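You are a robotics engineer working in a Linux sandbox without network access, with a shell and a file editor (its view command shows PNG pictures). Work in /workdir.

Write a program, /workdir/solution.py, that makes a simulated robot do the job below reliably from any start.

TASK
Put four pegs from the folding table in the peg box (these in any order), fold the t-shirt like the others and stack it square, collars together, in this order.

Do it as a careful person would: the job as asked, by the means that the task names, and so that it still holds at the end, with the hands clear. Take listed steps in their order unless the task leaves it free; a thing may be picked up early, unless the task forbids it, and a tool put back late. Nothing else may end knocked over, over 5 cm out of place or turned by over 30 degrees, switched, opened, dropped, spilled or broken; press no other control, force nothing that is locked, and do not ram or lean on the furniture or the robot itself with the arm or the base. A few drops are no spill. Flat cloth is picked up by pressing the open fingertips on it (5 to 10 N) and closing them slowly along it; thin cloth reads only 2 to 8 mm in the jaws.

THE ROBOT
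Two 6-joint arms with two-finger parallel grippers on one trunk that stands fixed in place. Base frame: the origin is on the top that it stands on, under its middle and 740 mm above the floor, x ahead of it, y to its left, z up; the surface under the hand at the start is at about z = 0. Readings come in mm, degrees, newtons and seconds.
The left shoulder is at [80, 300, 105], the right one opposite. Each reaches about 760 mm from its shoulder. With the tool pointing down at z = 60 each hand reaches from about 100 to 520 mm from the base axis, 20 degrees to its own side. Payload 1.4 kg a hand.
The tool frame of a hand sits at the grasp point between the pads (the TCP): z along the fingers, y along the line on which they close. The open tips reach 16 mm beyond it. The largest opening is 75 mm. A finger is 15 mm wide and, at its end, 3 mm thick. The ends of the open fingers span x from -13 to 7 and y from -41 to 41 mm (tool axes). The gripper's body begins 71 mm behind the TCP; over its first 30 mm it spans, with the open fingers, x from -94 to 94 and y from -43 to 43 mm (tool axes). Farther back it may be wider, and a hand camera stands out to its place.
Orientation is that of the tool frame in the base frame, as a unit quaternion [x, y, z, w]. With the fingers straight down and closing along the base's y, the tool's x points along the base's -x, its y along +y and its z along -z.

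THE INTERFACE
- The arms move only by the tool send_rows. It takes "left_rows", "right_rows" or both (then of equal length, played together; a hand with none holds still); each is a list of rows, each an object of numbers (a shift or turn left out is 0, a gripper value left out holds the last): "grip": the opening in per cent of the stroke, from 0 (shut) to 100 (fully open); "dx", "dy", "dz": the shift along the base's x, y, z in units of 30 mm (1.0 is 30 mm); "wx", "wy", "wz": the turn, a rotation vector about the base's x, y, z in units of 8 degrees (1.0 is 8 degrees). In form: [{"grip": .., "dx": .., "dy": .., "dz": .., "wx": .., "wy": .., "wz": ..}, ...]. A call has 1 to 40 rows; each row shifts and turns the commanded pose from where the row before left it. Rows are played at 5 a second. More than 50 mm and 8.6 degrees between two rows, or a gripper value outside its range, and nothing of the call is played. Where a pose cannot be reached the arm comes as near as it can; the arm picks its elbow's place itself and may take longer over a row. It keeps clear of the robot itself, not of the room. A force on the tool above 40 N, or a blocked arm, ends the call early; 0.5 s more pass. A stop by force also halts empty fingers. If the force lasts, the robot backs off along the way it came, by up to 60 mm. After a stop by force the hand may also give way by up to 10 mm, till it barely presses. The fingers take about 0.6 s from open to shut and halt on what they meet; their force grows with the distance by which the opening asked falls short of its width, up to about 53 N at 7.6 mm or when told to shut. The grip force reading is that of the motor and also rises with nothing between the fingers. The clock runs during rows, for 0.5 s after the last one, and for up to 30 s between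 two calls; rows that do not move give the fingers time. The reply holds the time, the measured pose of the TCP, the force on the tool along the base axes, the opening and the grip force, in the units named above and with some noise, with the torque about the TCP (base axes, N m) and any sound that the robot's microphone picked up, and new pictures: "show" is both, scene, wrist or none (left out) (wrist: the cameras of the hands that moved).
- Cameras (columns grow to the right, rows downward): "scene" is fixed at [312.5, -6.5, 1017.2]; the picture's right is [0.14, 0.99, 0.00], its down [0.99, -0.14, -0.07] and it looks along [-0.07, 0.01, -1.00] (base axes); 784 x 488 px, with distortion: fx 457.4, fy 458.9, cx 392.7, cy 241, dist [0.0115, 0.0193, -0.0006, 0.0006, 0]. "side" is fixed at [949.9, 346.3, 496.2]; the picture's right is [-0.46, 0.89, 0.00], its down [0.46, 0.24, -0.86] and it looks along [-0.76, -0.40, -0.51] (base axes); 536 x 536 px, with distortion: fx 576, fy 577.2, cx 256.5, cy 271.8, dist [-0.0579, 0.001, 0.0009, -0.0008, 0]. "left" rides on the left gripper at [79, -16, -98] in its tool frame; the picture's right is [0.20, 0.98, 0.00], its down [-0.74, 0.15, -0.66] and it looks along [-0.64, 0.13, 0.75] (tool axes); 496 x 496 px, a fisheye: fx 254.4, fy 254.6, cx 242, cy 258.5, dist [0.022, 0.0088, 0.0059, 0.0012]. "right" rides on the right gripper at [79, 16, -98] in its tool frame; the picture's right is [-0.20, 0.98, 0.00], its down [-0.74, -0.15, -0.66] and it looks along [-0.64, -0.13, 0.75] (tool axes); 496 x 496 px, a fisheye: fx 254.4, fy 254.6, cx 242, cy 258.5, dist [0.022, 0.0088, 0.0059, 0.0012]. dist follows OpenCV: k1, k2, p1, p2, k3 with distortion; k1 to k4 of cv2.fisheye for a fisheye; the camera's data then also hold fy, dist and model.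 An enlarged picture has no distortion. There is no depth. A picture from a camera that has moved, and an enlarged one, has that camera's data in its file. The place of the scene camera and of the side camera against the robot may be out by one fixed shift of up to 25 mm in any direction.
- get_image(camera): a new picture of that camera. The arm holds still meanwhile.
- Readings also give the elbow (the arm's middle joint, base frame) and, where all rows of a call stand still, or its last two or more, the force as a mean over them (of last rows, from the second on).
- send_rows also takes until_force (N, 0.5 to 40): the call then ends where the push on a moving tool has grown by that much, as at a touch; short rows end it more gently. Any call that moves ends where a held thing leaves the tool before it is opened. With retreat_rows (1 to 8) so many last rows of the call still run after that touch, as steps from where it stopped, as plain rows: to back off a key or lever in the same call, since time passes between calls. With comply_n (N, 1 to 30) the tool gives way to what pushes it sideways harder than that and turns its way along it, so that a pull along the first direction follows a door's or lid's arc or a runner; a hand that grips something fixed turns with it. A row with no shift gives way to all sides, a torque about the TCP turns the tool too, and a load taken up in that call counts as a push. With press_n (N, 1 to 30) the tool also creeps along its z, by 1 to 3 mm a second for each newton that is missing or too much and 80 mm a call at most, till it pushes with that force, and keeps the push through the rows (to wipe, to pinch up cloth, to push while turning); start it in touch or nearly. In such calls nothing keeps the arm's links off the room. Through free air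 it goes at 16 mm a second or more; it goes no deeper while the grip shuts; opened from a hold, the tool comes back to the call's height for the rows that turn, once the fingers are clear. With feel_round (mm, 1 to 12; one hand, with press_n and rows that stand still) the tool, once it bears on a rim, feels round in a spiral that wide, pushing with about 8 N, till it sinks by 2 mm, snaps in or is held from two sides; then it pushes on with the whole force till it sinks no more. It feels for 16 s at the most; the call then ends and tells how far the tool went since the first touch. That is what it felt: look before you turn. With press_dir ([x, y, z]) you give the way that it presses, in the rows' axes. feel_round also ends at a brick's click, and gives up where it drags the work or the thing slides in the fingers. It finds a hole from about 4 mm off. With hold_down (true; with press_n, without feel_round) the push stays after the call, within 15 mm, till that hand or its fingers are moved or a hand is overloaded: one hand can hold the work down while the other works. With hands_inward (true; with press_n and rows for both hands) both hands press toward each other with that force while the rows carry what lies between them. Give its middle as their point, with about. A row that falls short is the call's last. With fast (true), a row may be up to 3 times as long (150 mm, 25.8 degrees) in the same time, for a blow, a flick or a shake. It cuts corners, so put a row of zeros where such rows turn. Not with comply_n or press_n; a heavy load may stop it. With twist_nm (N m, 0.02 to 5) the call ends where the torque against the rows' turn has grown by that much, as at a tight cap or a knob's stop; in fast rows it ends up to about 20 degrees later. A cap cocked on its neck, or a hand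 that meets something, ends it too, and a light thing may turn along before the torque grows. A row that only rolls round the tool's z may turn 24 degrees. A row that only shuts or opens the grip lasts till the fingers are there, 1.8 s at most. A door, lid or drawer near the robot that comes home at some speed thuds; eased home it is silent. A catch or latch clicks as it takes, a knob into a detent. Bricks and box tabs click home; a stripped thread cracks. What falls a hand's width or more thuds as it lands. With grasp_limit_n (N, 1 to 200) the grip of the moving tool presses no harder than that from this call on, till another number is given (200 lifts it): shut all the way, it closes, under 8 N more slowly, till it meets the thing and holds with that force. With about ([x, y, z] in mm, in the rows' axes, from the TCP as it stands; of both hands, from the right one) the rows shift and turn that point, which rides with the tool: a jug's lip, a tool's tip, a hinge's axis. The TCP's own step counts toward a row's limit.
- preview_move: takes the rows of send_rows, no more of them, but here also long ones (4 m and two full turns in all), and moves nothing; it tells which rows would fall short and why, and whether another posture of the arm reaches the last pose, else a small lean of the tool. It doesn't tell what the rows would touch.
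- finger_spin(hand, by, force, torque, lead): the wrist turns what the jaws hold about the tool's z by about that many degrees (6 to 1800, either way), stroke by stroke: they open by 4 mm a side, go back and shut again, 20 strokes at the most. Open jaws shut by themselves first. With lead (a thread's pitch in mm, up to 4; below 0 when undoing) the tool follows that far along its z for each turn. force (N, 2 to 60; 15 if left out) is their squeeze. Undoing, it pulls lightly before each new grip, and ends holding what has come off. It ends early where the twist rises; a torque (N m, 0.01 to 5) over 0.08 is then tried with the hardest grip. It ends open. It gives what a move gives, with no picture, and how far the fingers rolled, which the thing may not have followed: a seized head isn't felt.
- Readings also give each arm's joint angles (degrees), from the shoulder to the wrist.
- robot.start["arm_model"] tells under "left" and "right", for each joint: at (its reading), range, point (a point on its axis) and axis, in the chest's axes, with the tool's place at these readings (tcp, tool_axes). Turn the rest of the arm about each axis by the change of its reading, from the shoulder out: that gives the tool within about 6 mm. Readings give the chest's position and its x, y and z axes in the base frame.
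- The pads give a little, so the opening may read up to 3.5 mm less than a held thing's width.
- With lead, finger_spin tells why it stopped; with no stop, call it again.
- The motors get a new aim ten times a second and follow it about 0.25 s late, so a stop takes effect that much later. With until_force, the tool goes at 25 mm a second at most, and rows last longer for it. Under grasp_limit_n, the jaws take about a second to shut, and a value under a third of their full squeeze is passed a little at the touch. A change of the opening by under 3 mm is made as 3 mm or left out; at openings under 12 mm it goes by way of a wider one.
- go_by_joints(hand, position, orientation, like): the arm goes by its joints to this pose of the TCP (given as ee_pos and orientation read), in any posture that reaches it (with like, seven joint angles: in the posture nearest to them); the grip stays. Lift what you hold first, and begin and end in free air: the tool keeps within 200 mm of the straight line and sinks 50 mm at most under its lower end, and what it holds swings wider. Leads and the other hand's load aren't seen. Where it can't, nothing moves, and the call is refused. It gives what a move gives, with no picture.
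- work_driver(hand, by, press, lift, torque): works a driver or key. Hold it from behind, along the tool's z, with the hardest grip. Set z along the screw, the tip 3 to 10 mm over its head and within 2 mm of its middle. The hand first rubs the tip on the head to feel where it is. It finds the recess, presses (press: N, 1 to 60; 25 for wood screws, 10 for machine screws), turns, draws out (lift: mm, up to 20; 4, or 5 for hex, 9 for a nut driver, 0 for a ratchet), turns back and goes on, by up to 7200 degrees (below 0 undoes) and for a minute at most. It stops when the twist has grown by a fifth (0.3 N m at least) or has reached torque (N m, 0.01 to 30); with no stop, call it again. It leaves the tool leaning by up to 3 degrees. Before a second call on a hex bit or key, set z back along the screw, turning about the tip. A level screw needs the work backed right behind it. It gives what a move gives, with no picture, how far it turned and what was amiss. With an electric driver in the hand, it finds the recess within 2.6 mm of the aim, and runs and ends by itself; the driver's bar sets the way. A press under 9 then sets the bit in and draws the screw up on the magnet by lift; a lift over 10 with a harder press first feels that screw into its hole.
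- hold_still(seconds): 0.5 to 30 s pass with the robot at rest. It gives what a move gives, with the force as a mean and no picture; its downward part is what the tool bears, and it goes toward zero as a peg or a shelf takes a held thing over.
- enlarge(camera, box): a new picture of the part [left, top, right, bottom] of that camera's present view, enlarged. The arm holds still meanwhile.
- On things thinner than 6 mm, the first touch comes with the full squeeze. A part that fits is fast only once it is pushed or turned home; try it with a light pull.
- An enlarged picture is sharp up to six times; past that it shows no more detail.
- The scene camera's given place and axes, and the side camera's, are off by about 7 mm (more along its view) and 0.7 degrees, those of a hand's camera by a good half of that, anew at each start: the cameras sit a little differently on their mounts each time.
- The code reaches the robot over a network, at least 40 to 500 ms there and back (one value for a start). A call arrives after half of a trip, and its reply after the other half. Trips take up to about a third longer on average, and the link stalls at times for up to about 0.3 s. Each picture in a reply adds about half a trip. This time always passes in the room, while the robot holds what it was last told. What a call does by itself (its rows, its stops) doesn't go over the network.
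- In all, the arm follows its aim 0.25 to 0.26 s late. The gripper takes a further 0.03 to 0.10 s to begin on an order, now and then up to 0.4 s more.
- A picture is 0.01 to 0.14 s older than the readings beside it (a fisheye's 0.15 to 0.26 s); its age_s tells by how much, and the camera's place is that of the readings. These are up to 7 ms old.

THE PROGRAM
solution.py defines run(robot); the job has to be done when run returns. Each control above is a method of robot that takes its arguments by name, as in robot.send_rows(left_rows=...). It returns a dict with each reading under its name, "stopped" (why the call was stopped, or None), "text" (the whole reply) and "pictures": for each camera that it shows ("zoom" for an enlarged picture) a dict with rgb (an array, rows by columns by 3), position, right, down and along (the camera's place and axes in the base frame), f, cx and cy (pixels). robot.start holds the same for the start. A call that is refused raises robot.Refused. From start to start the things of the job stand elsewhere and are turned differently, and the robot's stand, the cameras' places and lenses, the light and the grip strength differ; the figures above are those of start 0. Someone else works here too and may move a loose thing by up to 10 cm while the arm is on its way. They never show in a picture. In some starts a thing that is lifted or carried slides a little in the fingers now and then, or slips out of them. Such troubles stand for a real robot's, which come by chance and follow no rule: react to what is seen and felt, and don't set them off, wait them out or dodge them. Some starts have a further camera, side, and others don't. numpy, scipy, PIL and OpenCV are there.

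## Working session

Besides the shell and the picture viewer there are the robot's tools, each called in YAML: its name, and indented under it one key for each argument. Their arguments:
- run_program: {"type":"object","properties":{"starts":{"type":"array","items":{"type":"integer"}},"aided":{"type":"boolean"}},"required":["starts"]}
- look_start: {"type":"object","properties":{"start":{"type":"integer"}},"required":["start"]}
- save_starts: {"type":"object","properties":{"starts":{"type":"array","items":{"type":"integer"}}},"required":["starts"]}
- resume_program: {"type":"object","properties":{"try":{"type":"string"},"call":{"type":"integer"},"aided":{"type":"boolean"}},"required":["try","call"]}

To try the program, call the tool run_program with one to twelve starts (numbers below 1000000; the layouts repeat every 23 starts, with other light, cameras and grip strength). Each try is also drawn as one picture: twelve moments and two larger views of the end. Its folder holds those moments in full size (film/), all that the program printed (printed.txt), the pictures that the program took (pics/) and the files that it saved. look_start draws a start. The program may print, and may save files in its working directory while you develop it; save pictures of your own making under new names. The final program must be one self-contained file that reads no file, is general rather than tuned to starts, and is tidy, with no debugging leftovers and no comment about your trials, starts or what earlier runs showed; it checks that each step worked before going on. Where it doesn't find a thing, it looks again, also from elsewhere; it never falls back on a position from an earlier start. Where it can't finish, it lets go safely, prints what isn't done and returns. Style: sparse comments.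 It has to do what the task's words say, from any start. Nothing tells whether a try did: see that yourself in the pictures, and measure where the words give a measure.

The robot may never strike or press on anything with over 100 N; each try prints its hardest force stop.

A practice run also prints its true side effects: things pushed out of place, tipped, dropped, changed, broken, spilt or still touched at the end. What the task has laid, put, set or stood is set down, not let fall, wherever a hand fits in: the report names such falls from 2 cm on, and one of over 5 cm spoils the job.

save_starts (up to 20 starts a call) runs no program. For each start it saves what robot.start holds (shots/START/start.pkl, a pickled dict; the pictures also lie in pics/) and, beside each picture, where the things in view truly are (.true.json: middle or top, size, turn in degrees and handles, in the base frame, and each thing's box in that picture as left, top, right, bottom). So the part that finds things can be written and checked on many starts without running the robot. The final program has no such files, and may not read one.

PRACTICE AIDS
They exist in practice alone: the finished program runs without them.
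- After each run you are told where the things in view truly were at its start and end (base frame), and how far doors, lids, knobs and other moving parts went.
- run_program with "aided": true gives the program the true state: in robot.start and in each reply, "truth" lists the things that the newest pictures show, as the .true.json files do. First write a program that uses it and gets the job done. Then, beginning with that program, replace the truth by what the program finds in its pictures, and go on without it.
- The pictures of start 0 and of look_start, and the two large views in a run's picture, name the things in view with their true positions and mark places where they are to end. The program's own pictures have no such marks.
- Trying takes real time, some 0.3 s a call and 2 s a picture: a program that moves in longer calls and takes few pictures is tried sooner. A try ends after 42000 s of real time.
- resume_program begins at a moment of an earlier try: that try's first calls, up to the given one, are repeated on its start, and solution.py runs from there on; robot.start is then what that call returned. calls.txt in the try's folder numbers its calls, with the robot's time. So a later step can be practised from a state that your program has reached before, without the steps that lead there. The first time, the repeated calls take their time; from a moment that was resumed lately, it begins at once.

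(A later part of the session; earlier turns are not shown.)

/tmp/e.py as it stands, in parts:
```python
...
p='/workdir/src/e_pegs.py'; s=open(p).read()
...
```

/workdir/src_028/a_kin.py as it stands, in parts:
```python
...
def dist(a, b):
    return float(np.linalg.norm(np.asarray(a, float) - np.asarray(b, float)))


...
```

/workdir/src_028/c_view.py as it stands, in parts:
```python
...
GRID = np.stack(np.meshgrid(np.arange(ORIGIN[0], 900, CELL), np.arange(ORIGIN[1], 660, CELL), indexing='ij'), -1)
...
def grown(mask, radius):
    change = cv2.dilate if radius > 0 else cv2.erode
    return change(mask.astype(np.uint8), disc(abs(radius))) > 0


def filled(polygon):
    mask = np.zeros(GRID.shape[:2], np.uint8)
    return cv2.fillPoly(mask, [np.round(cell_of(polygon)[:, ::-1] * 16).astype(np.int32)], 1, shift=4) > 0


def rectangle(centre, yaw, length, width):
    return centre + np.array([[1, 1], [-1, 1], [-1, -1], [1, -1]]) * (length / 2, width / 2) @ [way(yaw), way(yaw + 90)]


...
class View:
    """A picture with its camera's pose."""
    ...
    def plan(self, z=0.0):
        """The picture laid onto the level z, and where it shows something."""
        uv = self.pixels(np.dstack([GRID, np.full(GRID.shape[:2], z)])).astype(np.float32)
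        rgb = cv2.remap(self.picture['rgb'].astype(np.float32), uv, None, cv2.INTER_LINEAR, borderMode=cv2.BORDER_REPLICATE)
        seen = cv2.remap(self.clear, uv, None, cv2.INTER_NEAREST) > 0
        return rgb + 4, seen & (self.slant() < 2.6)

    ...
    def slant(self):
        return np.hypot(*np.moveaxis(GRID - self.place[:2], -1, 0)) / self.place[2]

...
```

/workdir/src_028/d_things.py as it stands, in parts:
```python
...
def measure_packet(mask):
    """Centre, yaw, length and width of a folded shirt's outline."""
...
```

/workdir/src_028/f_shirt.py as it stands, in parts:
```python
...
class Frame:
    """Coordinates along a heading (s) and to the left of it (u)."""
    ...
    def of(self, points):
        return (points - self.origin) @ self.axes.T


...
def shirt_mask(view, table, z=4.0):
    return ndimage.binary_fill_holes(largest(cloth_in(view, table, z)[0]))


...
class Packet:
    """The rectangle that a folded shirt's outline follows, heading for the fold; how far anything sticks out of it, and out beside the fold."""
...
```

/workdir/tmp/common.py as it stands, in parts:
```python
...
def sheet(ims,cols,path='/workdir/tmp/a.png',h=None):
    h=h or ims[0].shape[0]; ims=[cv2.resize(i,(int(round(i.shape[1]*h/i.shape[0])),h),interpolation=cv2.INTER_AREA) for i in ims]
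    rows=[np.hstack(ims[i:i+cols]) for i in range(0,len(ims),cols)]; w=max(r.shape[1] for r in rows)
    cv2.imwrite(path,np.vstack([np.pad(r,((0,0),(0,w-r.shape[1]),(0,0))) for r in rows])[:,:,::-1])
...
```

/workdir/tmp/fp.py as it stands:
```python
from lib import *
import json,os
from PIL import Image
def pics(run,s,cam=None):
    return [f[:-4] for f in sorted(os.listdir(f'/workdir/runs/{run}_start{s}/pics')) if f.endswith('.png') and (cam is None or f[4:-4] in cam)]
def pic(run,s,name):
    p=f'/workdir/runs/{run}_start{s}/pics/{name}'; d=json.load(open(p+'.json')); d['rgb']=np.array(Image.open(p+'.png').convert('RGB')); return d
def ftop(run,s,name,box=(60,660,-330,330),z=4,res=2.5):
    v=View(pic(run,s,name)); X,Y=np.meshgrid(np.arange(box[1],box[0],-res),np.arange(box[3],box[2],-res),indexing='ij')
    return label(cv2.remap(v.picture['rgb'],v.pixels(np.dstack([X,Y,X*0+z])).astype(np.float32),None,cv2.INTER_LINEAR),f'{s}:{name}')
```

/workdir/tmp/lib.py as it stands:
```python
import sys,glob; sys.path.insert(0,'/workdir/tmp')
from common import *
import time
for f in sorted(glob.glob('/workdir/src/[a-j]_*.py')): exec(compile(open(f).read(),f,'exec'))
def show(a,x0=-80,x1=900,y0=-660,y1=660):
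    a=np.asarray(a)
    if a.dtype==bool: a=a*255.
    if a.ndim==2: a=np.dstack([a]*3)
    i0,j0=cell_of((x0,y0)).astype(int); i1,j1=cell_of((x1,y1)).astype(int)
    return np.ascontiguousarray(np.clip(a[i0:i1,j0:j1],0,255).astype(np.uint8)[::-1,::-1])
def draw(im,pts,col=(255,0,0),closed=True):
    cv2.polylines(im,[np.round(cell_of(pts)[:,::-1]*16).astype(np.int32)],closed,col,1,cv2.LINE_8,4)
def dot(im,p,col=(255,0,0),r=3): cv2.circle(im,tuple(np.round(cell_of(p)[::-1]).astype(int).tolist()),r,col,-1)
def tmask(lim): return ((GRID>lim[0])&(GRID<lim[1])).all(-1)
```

run_program:
  starts: [228,229,230,231,232,233,234]
  aided: false

```text
start 228: the program ran to its end; ended at 807 s after 369 calls; force stops 1, the hardest at 40 N; side effects: none; picture: runs/028_start228/film.png
truly, at the start (base frame, mm): peg middle [49.0, -122.0, 8.0], turned 69.0 degrees; peg box inside top [464.0, -279.0, 5.0], turned -151.0 degrees; peg middle [605.0, -342.0, 8.0], turned 108.0 degrees; peg middle [278.0, -205.0, 8.0], turned 60.0 degrees; peg middle [299.0, -89.0, 8.0], turned -47.0 degrees; blue t-shirt middle [418.0, 51.0, 32.0], its own corners (two of the hem, then the upper outer ends) [[437.0, 53.0, 21.0], [420.0, 66.0, 1.0], [380.0, 1.0, 1.0], [430.0, 158.0, 7.0]], the middle of its top edge [360.0, 76.0, 1.0], 19% lying open; folded yellow t-shirt middle [469.0, 274.0, 31.0], turned 111.0 degrees; folded red t-shirt middle [456.0, 276.0, 10.0], turned 108.0 degrees; peg box middle [464.0, -279.0, 20.0], turned -151.0 degrees
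truly, at the end (base frame, mm): peg middle [453.0, -268.0, 13.0], turned 28.0 degrees; peg box inside top [464.0, -284.0, 5.0], turned -151.0 degrees; peg middle [472.0, -292.0, 13.0], turned 28.0 degrees; peg middle [465.0, -282.0, 29.0], turned -104.0 degrees; peg middle [447.0, -285.0, 29.0], turned 78.0 degrees; blue t-shirt middle [490.0, 271.0, 55.0], its own corners (two of the hem, then the upper outer ends) [[446.0, 235.0, 68.0], [407.0, 273.0, 55.0], [480.0, 249.0, 65.0], [537.0, 222.0, 54.0]], the middle of its top edge [376.0, 230.0, 43.0], 28% lying open
Done.

start 229: the program ran to its end; ended at 1296 s after 561 calls; force stops 1, the hardest at 40 N; side effects: none; picture: runs/028_start229/film.png
truly, at the start (base frame, mm): peg middle [191.0, -172.0, 8.0], turned -173.0 degrees; peg box inside top [352.0, 116.0, 5.0], turned 68.0 degrees; peg middle [428.0, -258.0, 8.0], turned 67.0 degrees; peg middle [146.0, -58.0, 8.0], turned -62.0 degrees; peg middle [240.0, -12.0, 8.0], turned 116.0 degrees; blue t-shirt middle [447.0, -51.0, 32.0], its own corners (two of the hem, then the upper outer ends) [[461.0, -65.0, 21.0], [459.0, -44.0, 1.0], [384.0, -55.0, 1.0], [536.0, 8.0, 7.0]], the middle of its top edge [428.0, 8.0, 1.0], 19% lying open; peg box middle [352.0, 116.0, 20.0], turned 68.0 degrees; folded yellow t-shirt middle [681.0, -71.0, 31.0], turned 29.0 degrees; folded red t-shirt middle [686.0, -59.0, 10.0], turned 26.0 degrees
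truly, at the end (base frame, mm): peg middle [368.0, 108.0, 13.0], turned 64.0 degrees; peg box inside top [348.0, 112.0, 5.0], turned 68.0 degrees; peg middle [325.0, 123.0, 13.0], turned -113.0 degrees; peg middle [346.0, 92.0, 29.0], turned 124.0 degrees; peg middle [356.0, 137.0, 29.0], turned 114.0 degrees; blue t-shirt middle [692.0, -74.0, 54.0], its own corners (two of the hem, then the upper outer ends) [[621.0, -14.0, 49.0], [638.0, -3.0, 52.0], [655.0, -76.0, 54.0], [683.0, -13.0, 51.0]], the middle of its top edge [629.0, 14.0, 45.0], 27% lying open
Done.

start 230: the program ran to its end; ended at 712 s after 386 calls; force stops 0; side effects: none; picture: runs/028_start230/film.png
truly, at the start (base frame, mm): peg middle [189.0, 29.0, 8.0], turned 142.0 degrees; peg box inside top [347.0, -200.0, 5.0], turned 114.0 degrees; peg middle [554.0, -69.0, 8.0], turned -40.0 degrees; peg middle [578.0, 158.0, 8.0], turned -72.0 degrees; peg middle [144.0, -233.0, 8.0], turned -85.0 degrees; blue t-shirt middle [329.0, 135.0, 32.0], its own corners (two of the hem, then the upper outer ends) [[345.0, 146.0, 21.0], [324.0, 149.0, 1.0], [315.0, 74.0, 1.0], [295.0, 238.0, 7.0]], the middle of its top edge [266.0, 134.0, 1.0], 19% lying open; folded yellow t-shirt middle [452.0, 347.0, 31.0], turned 84.0 degrees; folded red t-shirt middle [442.0, 361.0, 10.0], turned 81.0 degrees; peg box middle [347.0, -200.0, 20.0], turned 114.0 degrees
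truly, at the end (base frame, mm): peg middle [330.0, -210.0, 13.0], turned 114.0 degrees; peg box inside top [348.0, -201.0, 5.0], turned 114.0 degrees; peg middle [368.0, -181.0, 13.0], turned -62.0 degrees; peg middle [344.0, -182.0, 29.0], turned 167.0 degrees; peg middle [366.0, -221.0, 22.0], turned -34.0 degrees; blue t-shirt middle [477.0, 341.0, 55.0], its own corners (two of the hem, then the upper outer ends) [[389.0, 294.0, 52.0], [379.0, 346.0, 50.0], [494.0, 371.0, 51.0], [471.0, 298.0, 61.0]], the middle of its top edge [368.0, 358.0, 49.0], 26% lying open
Done.

start 231: the program ran to its end; ended at 871 s after 398 calls; force stops 0; side effects: none; picture: runs/028_start231/film.png
truly, at the start (base frame, mm): peg middle [186.0, -4.0, 8.0], turned -70.0 degrees; peg box inside top [407.0, -224.0, 5.0], turned 155.0 degrees; peg middle [537.0, -288.0, 8.0], turned -113.0 degrees; peg middle [237.0, -40.0, 8.0], turned -87.0 degrees; peg middle [274.0, 111.0, 8.0], turned 100.0 degrees; blue t-shirt middle [443.0, 140.0, 32.0], its own corners (two of the hem, then the upper outer ends) [[461.0, 147.0, 21.0], [441.0, 154.0, 1.0], [420.0, 81.0, 1.0], [427.0, 246.0, 7.0]], the middle of its top edge [381.0, 148.0, 1.0], 19% lying open; folded yellow t-shirt middle [358.0, 371.0, 31.0], turned 69.0 degrees; peg box middle [407.0, -224.0, 20.0], turned 155.0 degrees; folded red t-shirt middle [352.0, 378.0, 10.0], turned 66.0 degrees
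truly, at the end (base frame, mm): peg middle [394.0, -249.0, 13.0], turned 156.0 degrees; peg box inside top [403.0, -229.0, 5.0], turned 155.0 degrees; peg middle [403.0, -211.0, 13.0], turned 158.0 degrees; peg middle [388.0, -218.0, 29.0], turned -149.0 degrees; peg middle [419.0, -240.0, 29.0], turned 50.0 degrees; blue t-shirt middle [367.0, 382.0, 54.0], its own corners (two of the hem, then the upper outer ends) [[282.0, 403.0, 56.0], [292.0, 441.0, 51.0], [352.0, 374.0, 54.0], [322.0, 391.0, 47.0]], the middle of its top edge [258.0, 419.0, 46.0], 29% lying open; folded yellow t-shirt middle [358.0, 387.0, 31.0], turned 70.0 degrees; folded red t-shirt middle [350.0, 390.0, 10.0], turned 67.0 degrees
Done.

start 232: the program ran to its end; ended at 621 s after 316 calls; force stops 0; side effects: none; picture: runs/028_start232/film.png
truly, at the start (base frame, mm): peg middle [596.0, 15.0, 8.0], turned -105.0 degrees; peg box inside top [157.0, -148.0, 5.0], turned 161.0 degrees; peg middle [453.0, -97.0, 8.0], turned 24.0 degrees; peg middle [353.0, -66.0, 8.0], turned 59.0 degrees; peg middle [515.0, -178.0, 8.0], turned 97.0 degrees; blue t-shirt middle [387.0, 179.0, 32.0], its own corners (two of the hem, then the upper outer ends) [[401.0, 193.0, 21.0], [380.0, 191.0, 1.0], [391.0, 116.0, 1.0], [327.0, 268.0, 7.0]], the middle of its top edge [328.0, 160.0, 1.0], 19% lying open; folded yellow t-shirt middle [491.0, 451.0, 31.0], turned 87.0 degrees; folded red t-shirt middle [482.0, 463.0, 10.0], turned 84.0 degrees; peg box middle [157.0, -148.0, 20.0], turned 161.0 degrees
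truly, at the end (base frame, mm): peg middle [150.0, -169.0, 13.0], turned -21.0 degrees; peg box inside top [157.0, -145.0, 5.0], turned 161.0 degrees; peg middle [155.0, -120.0, 13.0], turned -17.0 degrees; peg middle [138.0, -140.0, 29.0], turned 33.0 degrees; peg middle [172.0, -153.0, 24.0], turned -166.0 degrees; blue t-shirt middle [533.0, 456.0, 56.0], its own corners (two of the hem, then the upper outer ends) [[481.0, 448.0, 46.0], [481.0, 490.0, 56.0], [491.0, 443.0, 66.0], [496.0, 501.0, 57.0]], the middle of its top edge [409.0, 488.0, 43.0], 28% lying open
Done.

start 233: the program ran to its end; ended at 1234 s after 504 calls; force stops 0; side effects: none; picture: runs/028_start233/film.png
truly, at the start (base frame, mm): peg middle [48.0, -126.0, 8.0], turned -125.0 degrees; peg box inside top [529.0, -313.0, 5.0], turned 118.0 degrees; peg middle [446.0, -174.0, 8.0], turned 176.0 degrees; peg middle [359.0, -321.0, 8.0], turned -109.0 degrees; peg middle [598.0, 89.0, 8.0], turned -99.0 degrees; blue t-shirt middle [323.0, 28.0, 32.0], its own corners (two of the hem, then the upper outer ends) [[342.0, 33.0, 21.0], [323.0, 42.0, 1.0], [294.0, -28.0, 1.0], [318.0, 135.0, 7.0]], the middle of its top edge [262.0, 42.0, 1.0], 19% lying open; folded yellow t-shirt middle [361.0, 296.0, 31.0], turned 74.0 degrees; folded red t-shirt middle [354.0, 307.0, 10.0], turned 72.0 degrees; peg box middle [529.0, -313.0, 20.0], turned 118.0 degrees
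truly, at the end (base frame, mm): peg middle [523.0, -324.0, 13.0], turned 111.0 degrees; peg box inside top [528.0, -311.0, 5.0], turned 118.0 degrees; peg middle [544.0, -300.0, 13.0], turned -62.0 degrees; peg middle [522.0, -276.0, 31.0], turned -175.0 degrees; peg middle [506.0, -343.0, 13.0], turned 118.0 degrees; blue t-shirt middle [376.0, 298.0, 55.0], its own corners (two of the hem, then the upper outer ends) [[292.0, 302.0, 48.0], [330.0, 343.0, 47.0], [383.0, 347.0, 51.0], [367.0, 209.0, 52.0]], the middle of its top edge [264.0, 334.0, 43.0], 28% lying open; folded yellow t-shirt middle [367.0, 307.0, 31.0], turned 76.0 degrees; folded red t-shirt middle [359.0, 317.0, 10.0], turned 74.0 degrees
Done.

start 234: the program ran to its end; ended at 759 s after 322 calls; force stops 1, the hardest at 40 N; side effects: none; picture: runs/028_start234/film.png
truly, at the start (base frame, mm): peg middle [287.0, -275.0, 8.0], turned 127.0 degrees; peg box inside top [248.0, 8.0, 5.0], turned 121.0 degrees; peg middle [490.0, -218.0, 8.0], turned -20.0 degrees; peg middle [422.0, 99.0, 8.0], turned -76.0 degrees; peg middle [391.0, -265.0, 8.0], turned -149.0 degrees; blue t-shirt middle [465.0, -107.0, 33.0], its own corners (two of the hem, then the upper outer ends) [[474.0, -125.0, 21.0], [479.0, -104.0, 1.0], [405.0, -90.0, 1.0], [569.0, -79.0, 7.0]], the middle of its top edge [467.0, -44.0, 1.0], 20% lying open; peg box middle [248.0, 8.0, 20.0], turned 121.0 degrees; folded yellow t-shirt middle [681.0, -121.0, 31.0], turned -20.0 degrees; folded red t-shirt middle [689.0, -115.0, 10.0], turned -23.0 degrees
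truly, at the end (base frame, mm): peg middle [233.0, -6.0, 13.0], turned -59.0 degrees; peg box inside top [248.0, 9.0, 5.0], turned 122.0 degrees; peg middle [268.0, 14.0, 13.0], turned -59.0 degrees; peg middle [242.0, 26.0, 29.0], turned 180.0 degrees; peg middle [253.0, -6.0, 29.0], turned -11.0 degrees; blue t-shirt middle [658.0, -131.0, 56.0], its own corners (two of the hem, then the upper outer ends) [[681.0, -38.0, 49.0], [692.0, -82.0, 51.0], [647.0, -85.0, 61.0], [628.0, -110.0, 58.0]], the middle of its top edge [704.0, -27.0, 43.0], 26% lying open
Done.
```

```bash
cd /workdir; cat > tmp/v28i.py <<'E'
from fp import *
import lib
lib.note=lambda *a:None
C={228:(490,271),229:(692,-74),230:(477,341),231:(367,382),232:(533,456),233:(376,298),234:(658,-131)}
ims=[]
for s,c in C.items():
    box=(c[0]-165,c[0]+165,c[1]-165,c[1]+165); good=[]
    reg=filled(rectangle(np.array(c,float),0,240,220))
    for n in pics('028',s)[-16:]:
        v=View(pic('028',s,n)); rgb,seen=v.plan(52); blue=(rgb[...,2]>1.1*rgb[...,0])&seen
        if seen[reg].mean()>0.9 and blue[reg].mean()>0.5: good.append((v.slant()[reg].mean(),n))
    print(s,[n for _,n in good])
    if not good: continue
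    ns=[n for _,n in good[-4:]]; best=min(good[-4:])[1]
    for n in (best,ns[-1] if ns[-1]!=best or len(ns)<2 else ns[-2]): ims.append(ftop('028',s,n,box,52,0.75))
sheet(ims,4)
E
python3 tmp/v28i.py; ls runs/028_start228/film
```

```text
228 ['367_scene', '369_left', '383_scene', '385_left', '388_scene', '392_scene']
229 ['582_scene', '589_scene', '590_zoom', '591_scene', '595_scene']
230 ['390_scene', '404_scene', '406_scene', '408_left', '410_scene']
231 ['411_left', '416_left', '420_left']
232 ['309_scene', '332_scene', '334_scene', '335_scene']
233 ['522_left', '527_left']
234 ['334_scene', '341_scene', '348_scene', '349_zoom', '350_scene']
00_0s.png
01_58s.png
02_107s.png
03_159s.png
04_206s.png
05_294s.png
06_398s.png
07_564s.png
08_629s.png
09_683s.png
10_736s.png
11_807s.png
```

View /workdir/tmp/a.png

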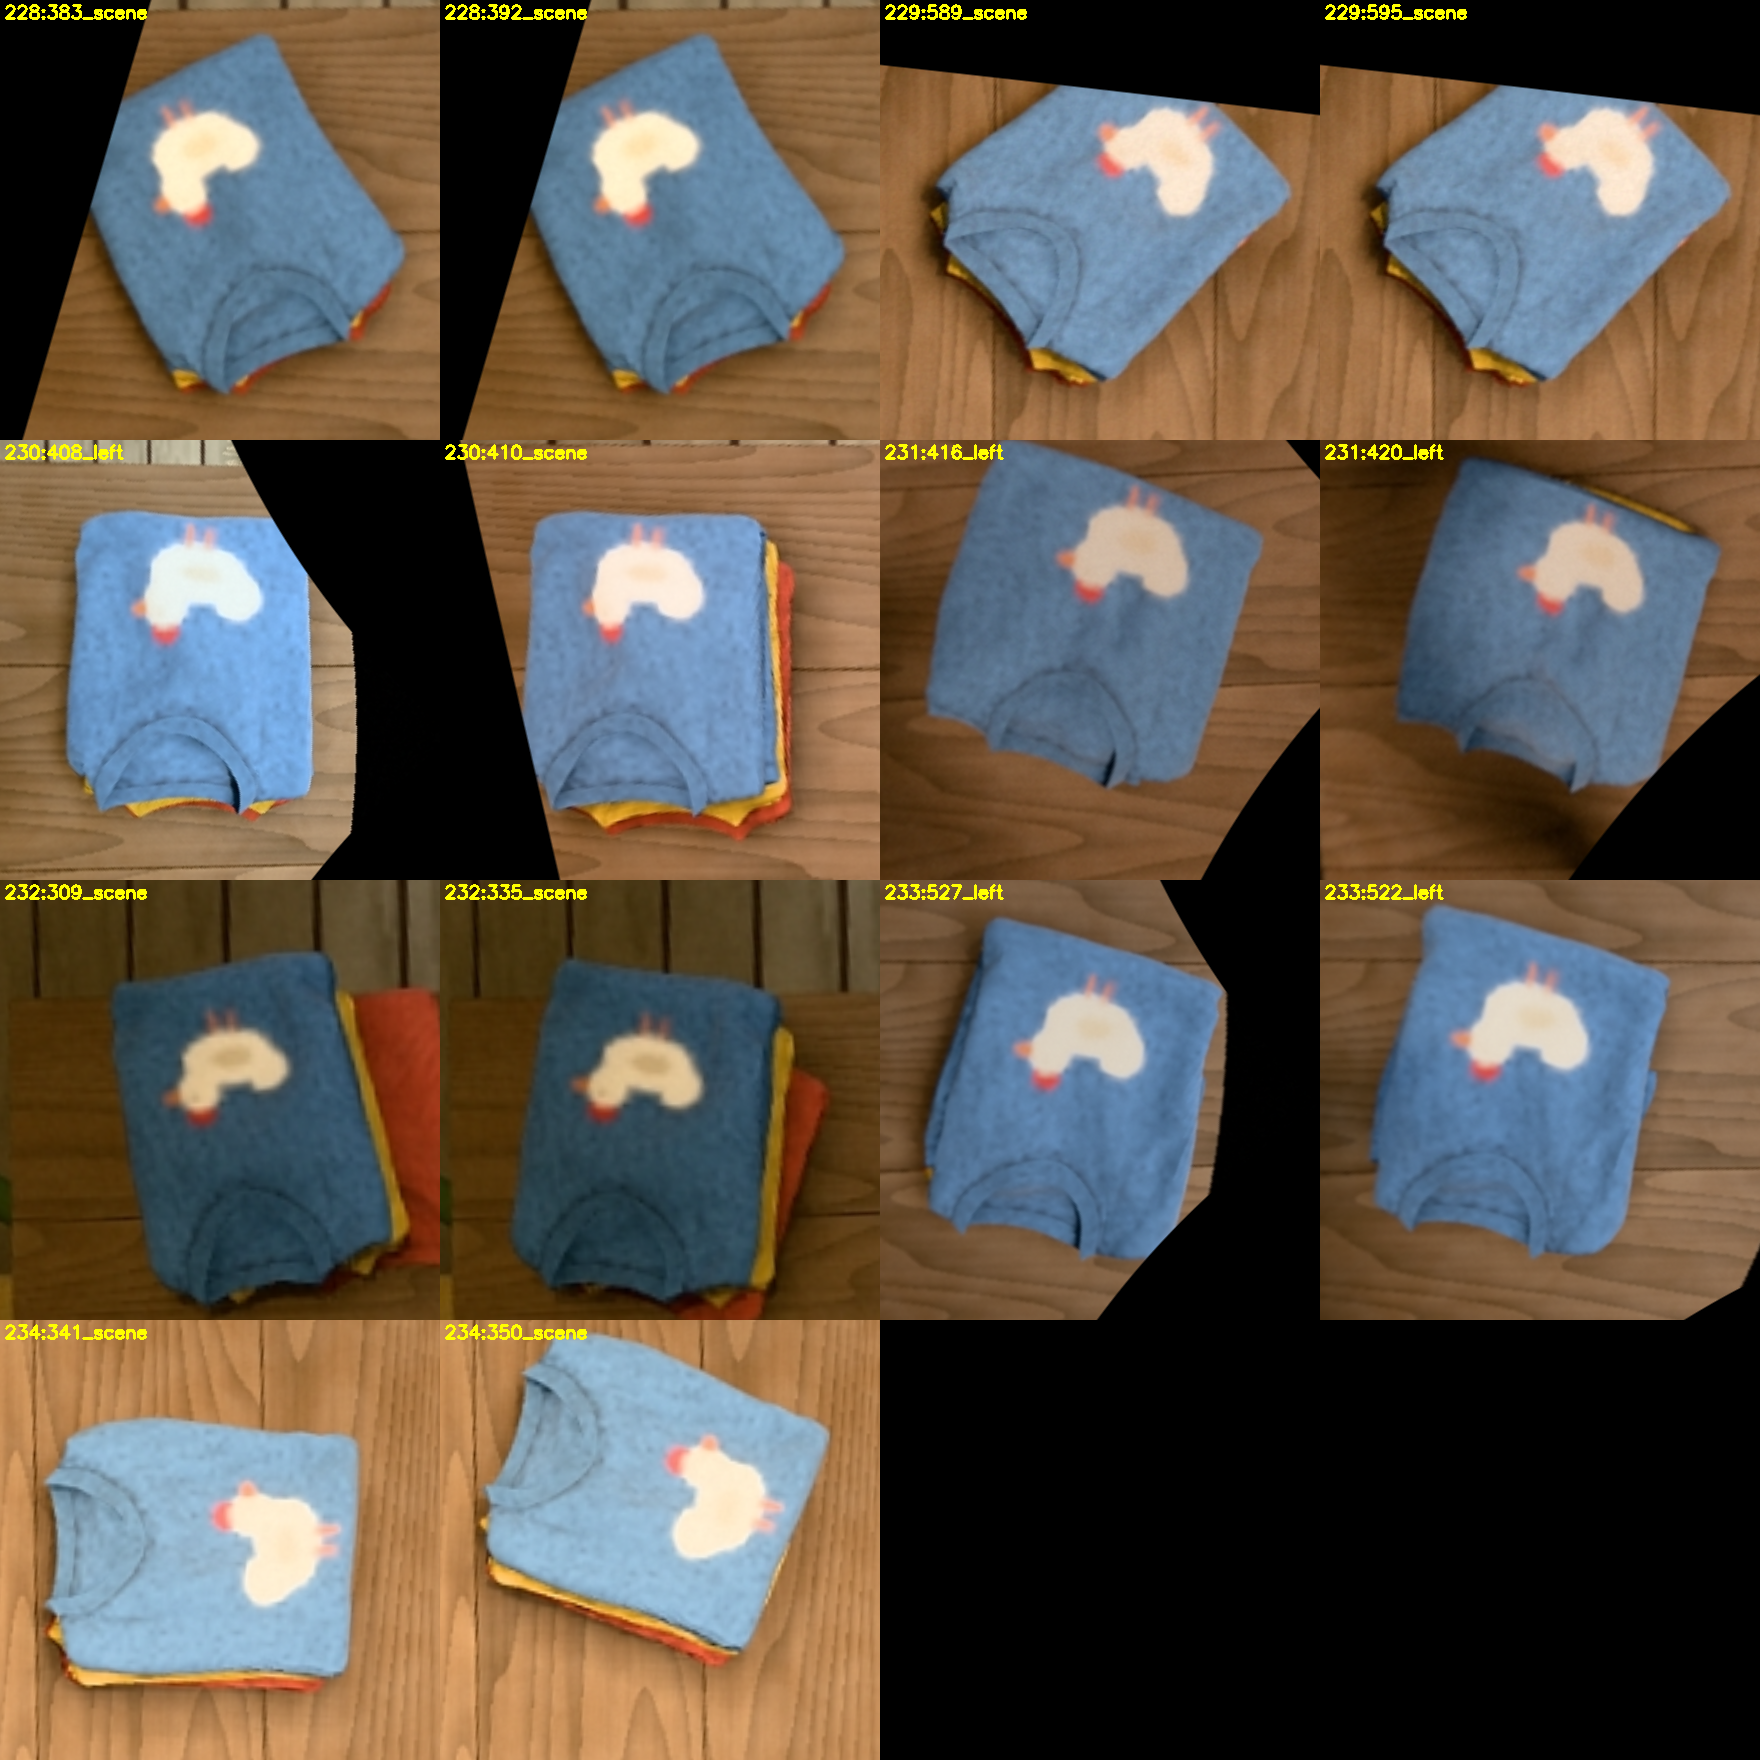

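View /workdir/runs/028_start232/film.png

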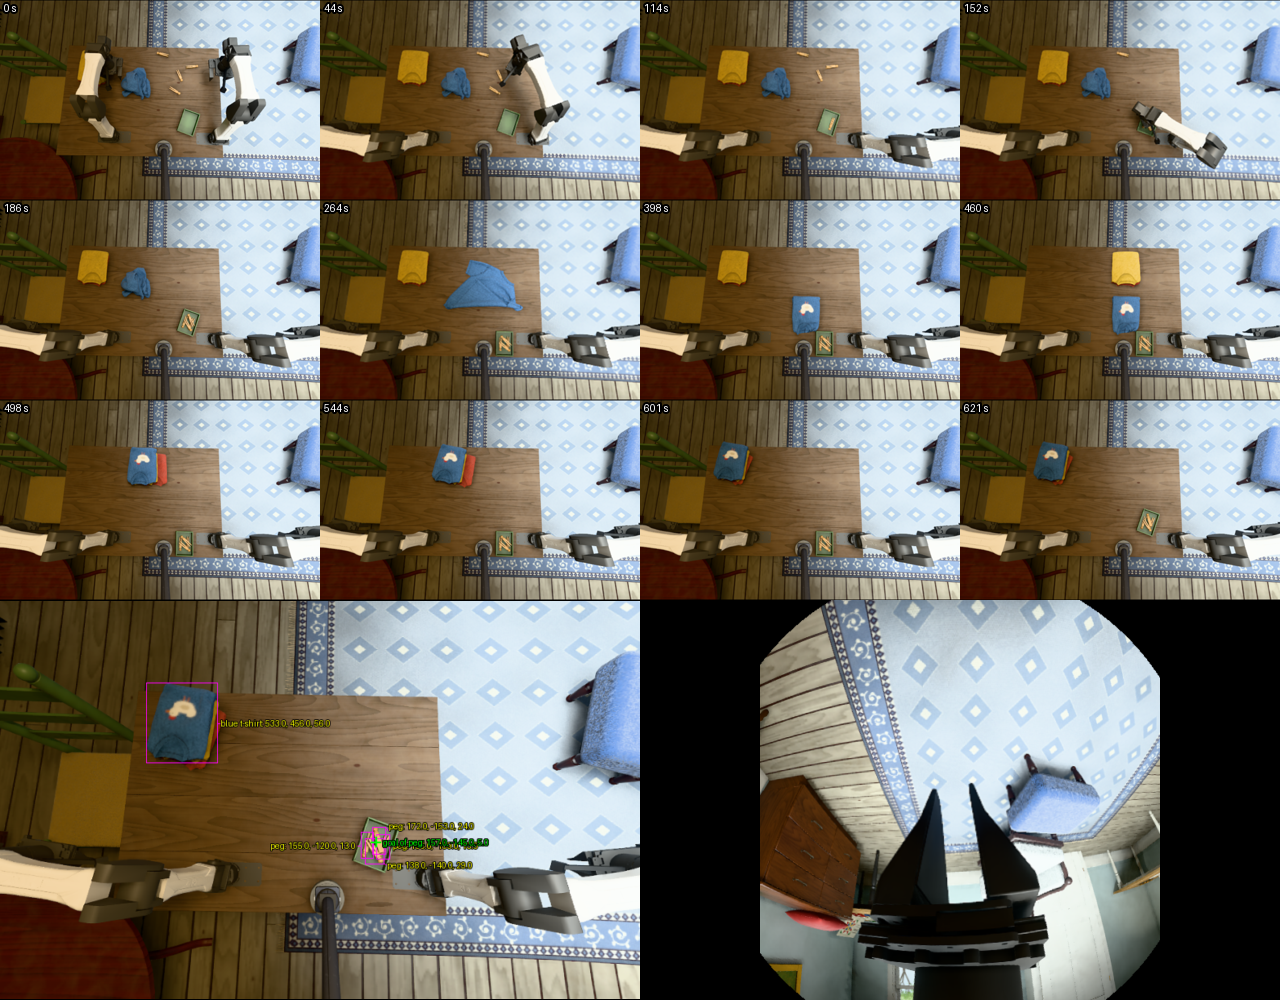

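```bash
cd /workdir; cat > tmp/v28j.py <<'E'
from fp import *
s=232
ns=[n for n in pics('028',s) if int(n[:3])>=225]; print(ns)
ims=[ftop('028',s,n,(280,700,-150,650),20,1.7) for n in ns[-20:]]
sheet(ims,4)
E
python3 tmp/v28j.py; cp tmp/a.png tmp/c232.png; tail -75 runs/028_start232/calls.txt | tr '\n' ';'
```

```text
['232_scene', '239_scene', '247_scene', '255_scene', '256_zoom', '257_scene', '266_zoom', '267_scene', '268_scene', '269_scene', '277_scene', '286_scene', '295_scene', '302_scene', '309_scene', '317_scene', '325_scene', '332_scene', '333_zoom', '334_scene', '335_scene', '338_right', '345_right']
242 488.6 s send_rows;243 489.6 s send_rows;244 492.7 s send_rows;245 494.4 s send_rows;246 498.2 s send_rows;247 498.3 s get_image;248 500.1 s preview_move;249 503.7 s send_rows;250 505.5 s send_rows;251 506.5 s send_rows;252 507.4 s send_rows;253 508.5 s send_rows;254 510.1 s send_rows;255 513.5 s send_rows;256 513.6 s get_image;257 515.3 s preview_move;258 518.5 s send_rows;259 520.3 s send_rows;260 521.3 s send_rows;261 522.3 s send_rows;262 523.3 s send_rows;263 525.0 s send_rows;264 528.4 s send_rows;265 528.5 s get_image;266 530.8 s preview_move;267 534.0 s send_rows;268 535.8 s send_rows;269 538.3 s send_rows;270 539.9 s send_rows;271 543.7 s send_rows;272 543.8 s get_image;273 545.5 s preview_move;274 548.9 s send_rows;275 550.8 s send_rows;276 554.6 s send_rows;277 556.4 s send_rows;278 559.4 s send_rows;279 559.5 s get_image;280 561.0 s preview_move;281 563.6 s send_rows;282 565.4 s send_rows;283 566.4 s send_rows;284 568.8 s send_rows;285 570.4 s send_rows;286 573.1 s send_rows;287 573.2 s get_image;288 574.8 s preview_move;289 577.2 s send_rows;290 579.0 s send_rows;291 580.0 s send_rows;292 581.9 s send_rows;293 583.5 s send_rows;294 586.4 s send_rows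;295 586.5 s get_image;296 588.1 s preview_move;297 591.2 s send_rows;298 593.0 s send_rows;299 596.6 s send_rows;300 598.4 s send_rows;301 601.2 s send_rows;302 601.4 s get_image;303 601.9 s enlarge;304 602.3 s get_image;305 602.8 s get_image;306 603.4 s preview_move;307 607.2 s send_rows;308 607.3 s get_image;309 609.5 s send_rows;310 610.5 s send_rows;311 612.5 s send_rows;312 615.3 s send_rows;313 616.3 s send_rows;314 617.5 s send_rows;315 617.6 s get_image;316 620.9 s send_rows;
```

View /workdir/tmp/c232.png

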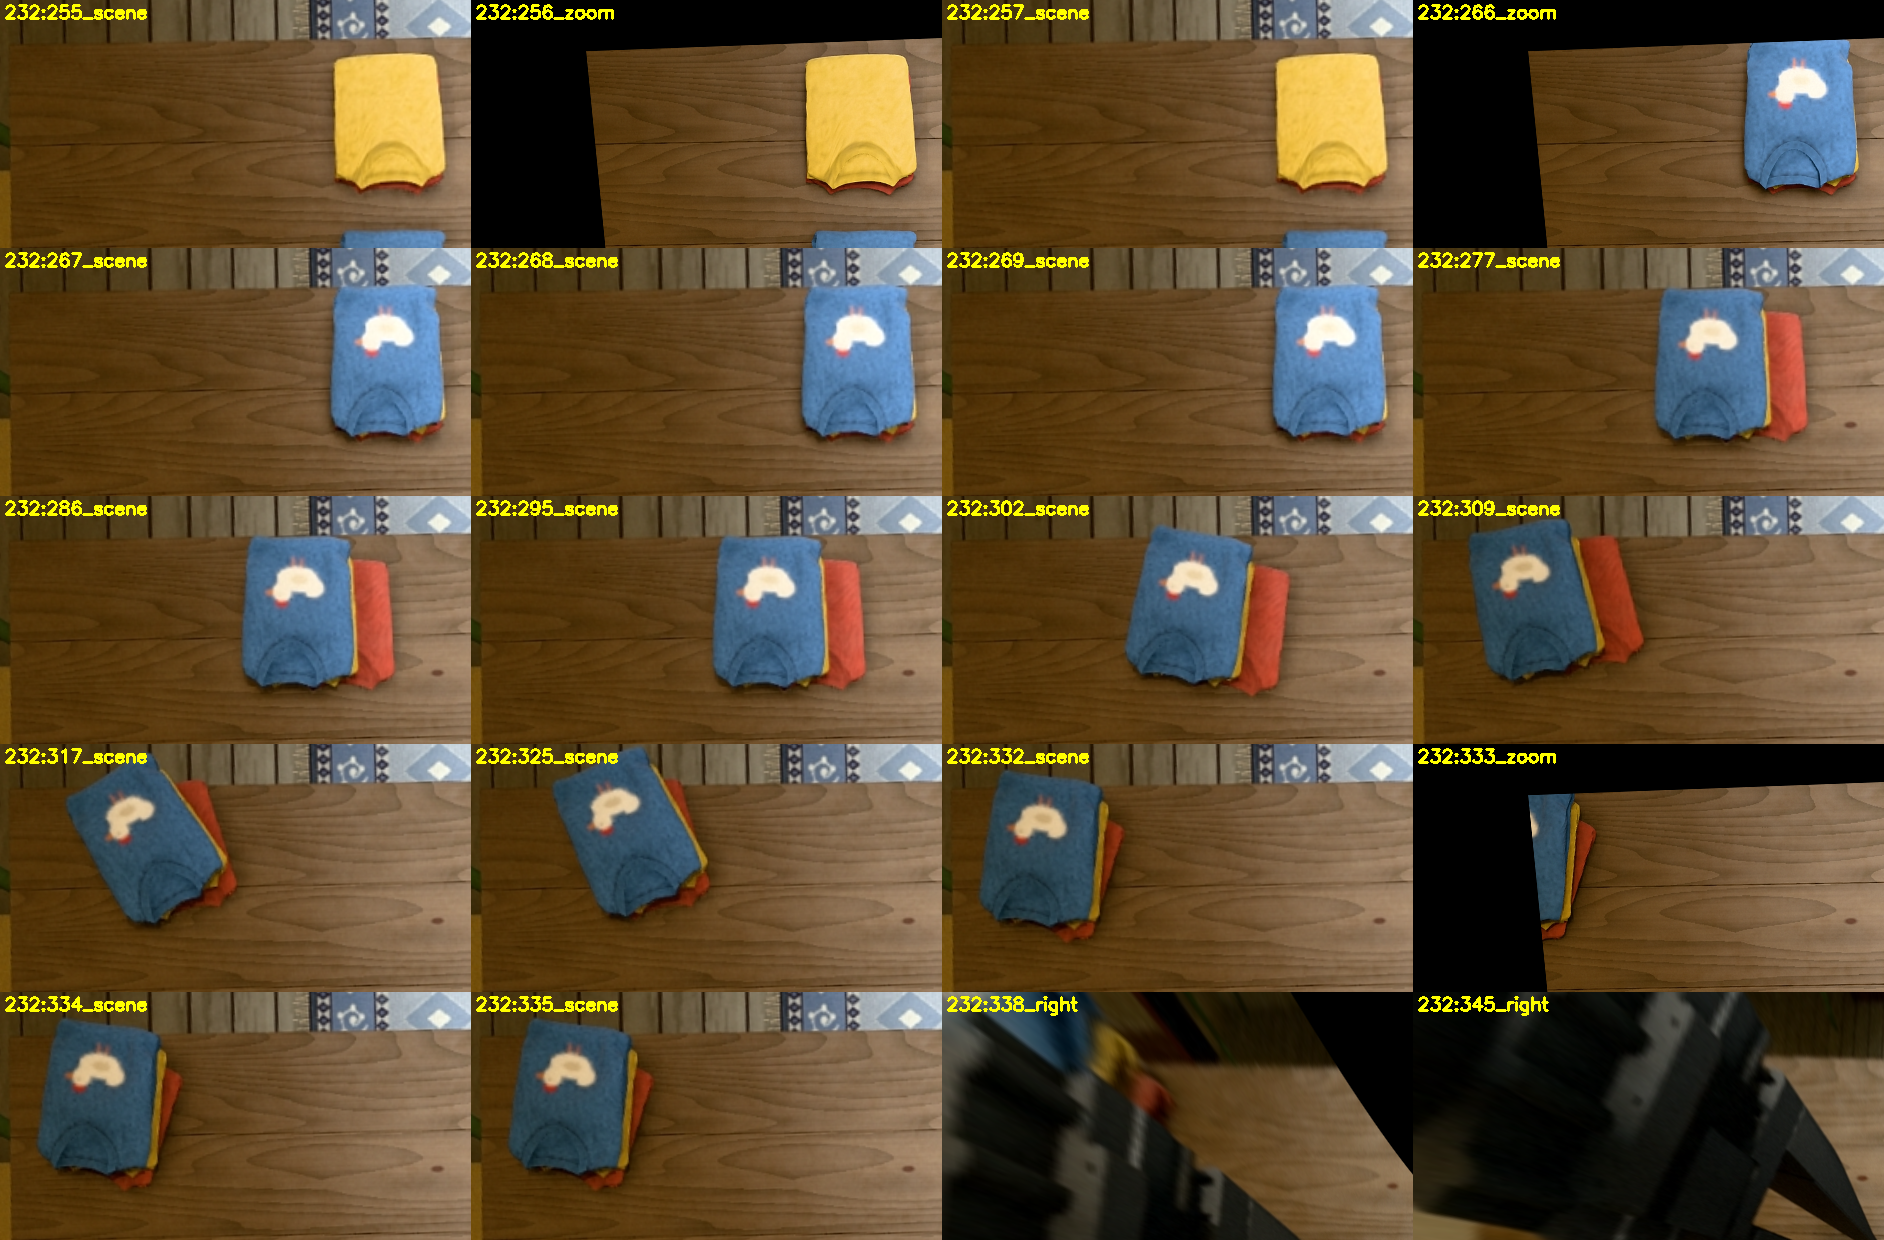

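```bash
cd /workdir; cat > tmp/v28k.py <<'E'
from fp import *
import lib
lib.note=lambda *a:None
table=tmask(np.array([[-60,-600],[900,700.]]))
T={228:((490,271),(376,230),25),229:((692,-74),(629,14),-48),230:((477,341),(368,358),0),231:((367,382),(258,419),-20),233:((376,298),(264,334),-14),234:((658,-131),(704,-27),-112)}
for s,(c,neck,head) in T.items():
    print('==',s)
    rows=[]
    for n in pics('028',s)[-40:]:
        v=View(pic('028',s,n)); m=shirt_mask(v,table,58.0)
        if not 7500<m.sum()<13500: continue
        if (grown(m,6)&~grown(v.plan(58)[1],-4)).sum()>10 or GRID[m].mean(0)[0]<330: continue
        try:
            cc,yaw,_,_=measure_packet(m); p=Packet(m,head if dist(cc,c)<60 else 0)
            rows.append((v.slant()[m].mean(),n,np.round(p.frame.origin),round(p.frame.head),np.round(p.size),'bulge',round(p.bulge,1),'flare',round(p.flare,1),'fill',round(p.fill,2),
                         'collar off',round(Frame(c,p.frame.head).of(np.array(neck,float))[1]) if dist(cc,c)<30 else None))
        except Exception as e: pass
    for r in rows[:1]+rows[-3:]: print('  ',*r[1:])
ims=[]
for s in (229,233):
    z=pics('028',s,('zoom',)); print(s,len(z))
    ims+=[ftop('028',s,n,(60,660,-330,330),6,3.0) for n in z]
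sheet(ims,9)
E
python3 tmp/v28k.py; cp tmp/a.png tmp/c229.png; grep -l -i "stop" runs/028_*/calls.txt; cat runs/028_*/printed.txt
```

```text
== 228
   215_zoom [391. -25.] -62 [151. 300.] bulge 89.9 flare 296.7 fill 0.73 collar off None
   360_scene [531. 129.] 0 [228. 188.] bulge 7.2 flare 12.5 fill 0.93 collar off None
   369_left [519. 276.] 4 [229. 189.] bulge 7.1 flare 11.4 fill 0.93 collar off -33
   385_left [490. 264.] 30 [229. 188.] bulge 7.7 flare 12.1 fill 0.93 collar off 21
== 229
   403_zoom [ 409. -119.] -3 [171. 240.] bulge 19.4 flare 55.8 fill 0.82 collar off None
   568_scene [532. -18.] 2 [213. 186.] bulge 6.3 flare 17.8 fill 0.93 collar off None
   575_scene [632. -24.] -29 [213. 186.] bulge 6.5 flare 12.8 fill 0.93 collar off None
   582_scene [652. -41.] -33 [214. 186.] bulge 6.7 flare 15.4 fill 0.93 collar off None
== 230
   366_zoom [485. -24.] -13 [218. 179.] bulge 5.5 flare 10.6 fill 0.95 collar off None
   376_scene [479. 109.] 20 [218. 179.] bulge 5.5 flare 10.1 fill 0.95 collar off None
   383_scene [476. 197.] -11 [216. 180.] bulge 5.1 flare 9.7 fill 0.95 collar off None
   397_scene [459. 252.] -18 [216. 182.] bulge 4.2 flare 9.0 fill 0.95 collar off None
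== 231
   380_left [463. 257.] 16 [223. 205.] bulge 2.5 flare 4.8 fill 0.94 collar off None
   398_left [409. 468.] 10 [225. 209.] bulge 4.5 flare 8.2 fill 0.94 collar off None
   411_left [393. 388.] -18 [218. 210.] bulge 3.9 flare 6.5 fill 0.95 collar off 1
   416_left [394. 391.] -12 [215. 210.] bulge 13.2 flare 11.4 fill 0.92 collar off None
== 233
   351_zoom [343. -43.] -15 [181. 363.] bulge 104.8 flare 332.8 fill 0.56 collar off None
   503_scene [410. 213.] 28 [227. 195.] bulge 2.7 flare 9.8 fill 0.93 collar off None
   512_left [395. 361.] -6 [231. 192.] bulge 4.9 flare 10.1 fill 0.94 collar off None
   522_left [385. 313.] -15 [229. 193.] bulge 5.0 flare 9.9 fill 0.94 collar off 6
== 234
   310_zoom [509. -55.] -13 [224. 180.] bulge 5.5 flare 5.4 fill 0.95 collar off None
   348_scene [ 696. -121.] -112 [220. 184.] bulge 3.9 flare 5.5 fill 0.95 collar off None
   349_zoom [ 696. -121.] -112 [221. 186.] bulge 4.2 flare 5.2 fill 0.95 collar off None
   350_scene [ 696. -121.] -112 [220. 184.] bulge 3.9 flare 5.5 fill 0.95 collar off None
229 32
233 28
Done.
Done.
Done.
Done.
Done.
Done.
Done.
```

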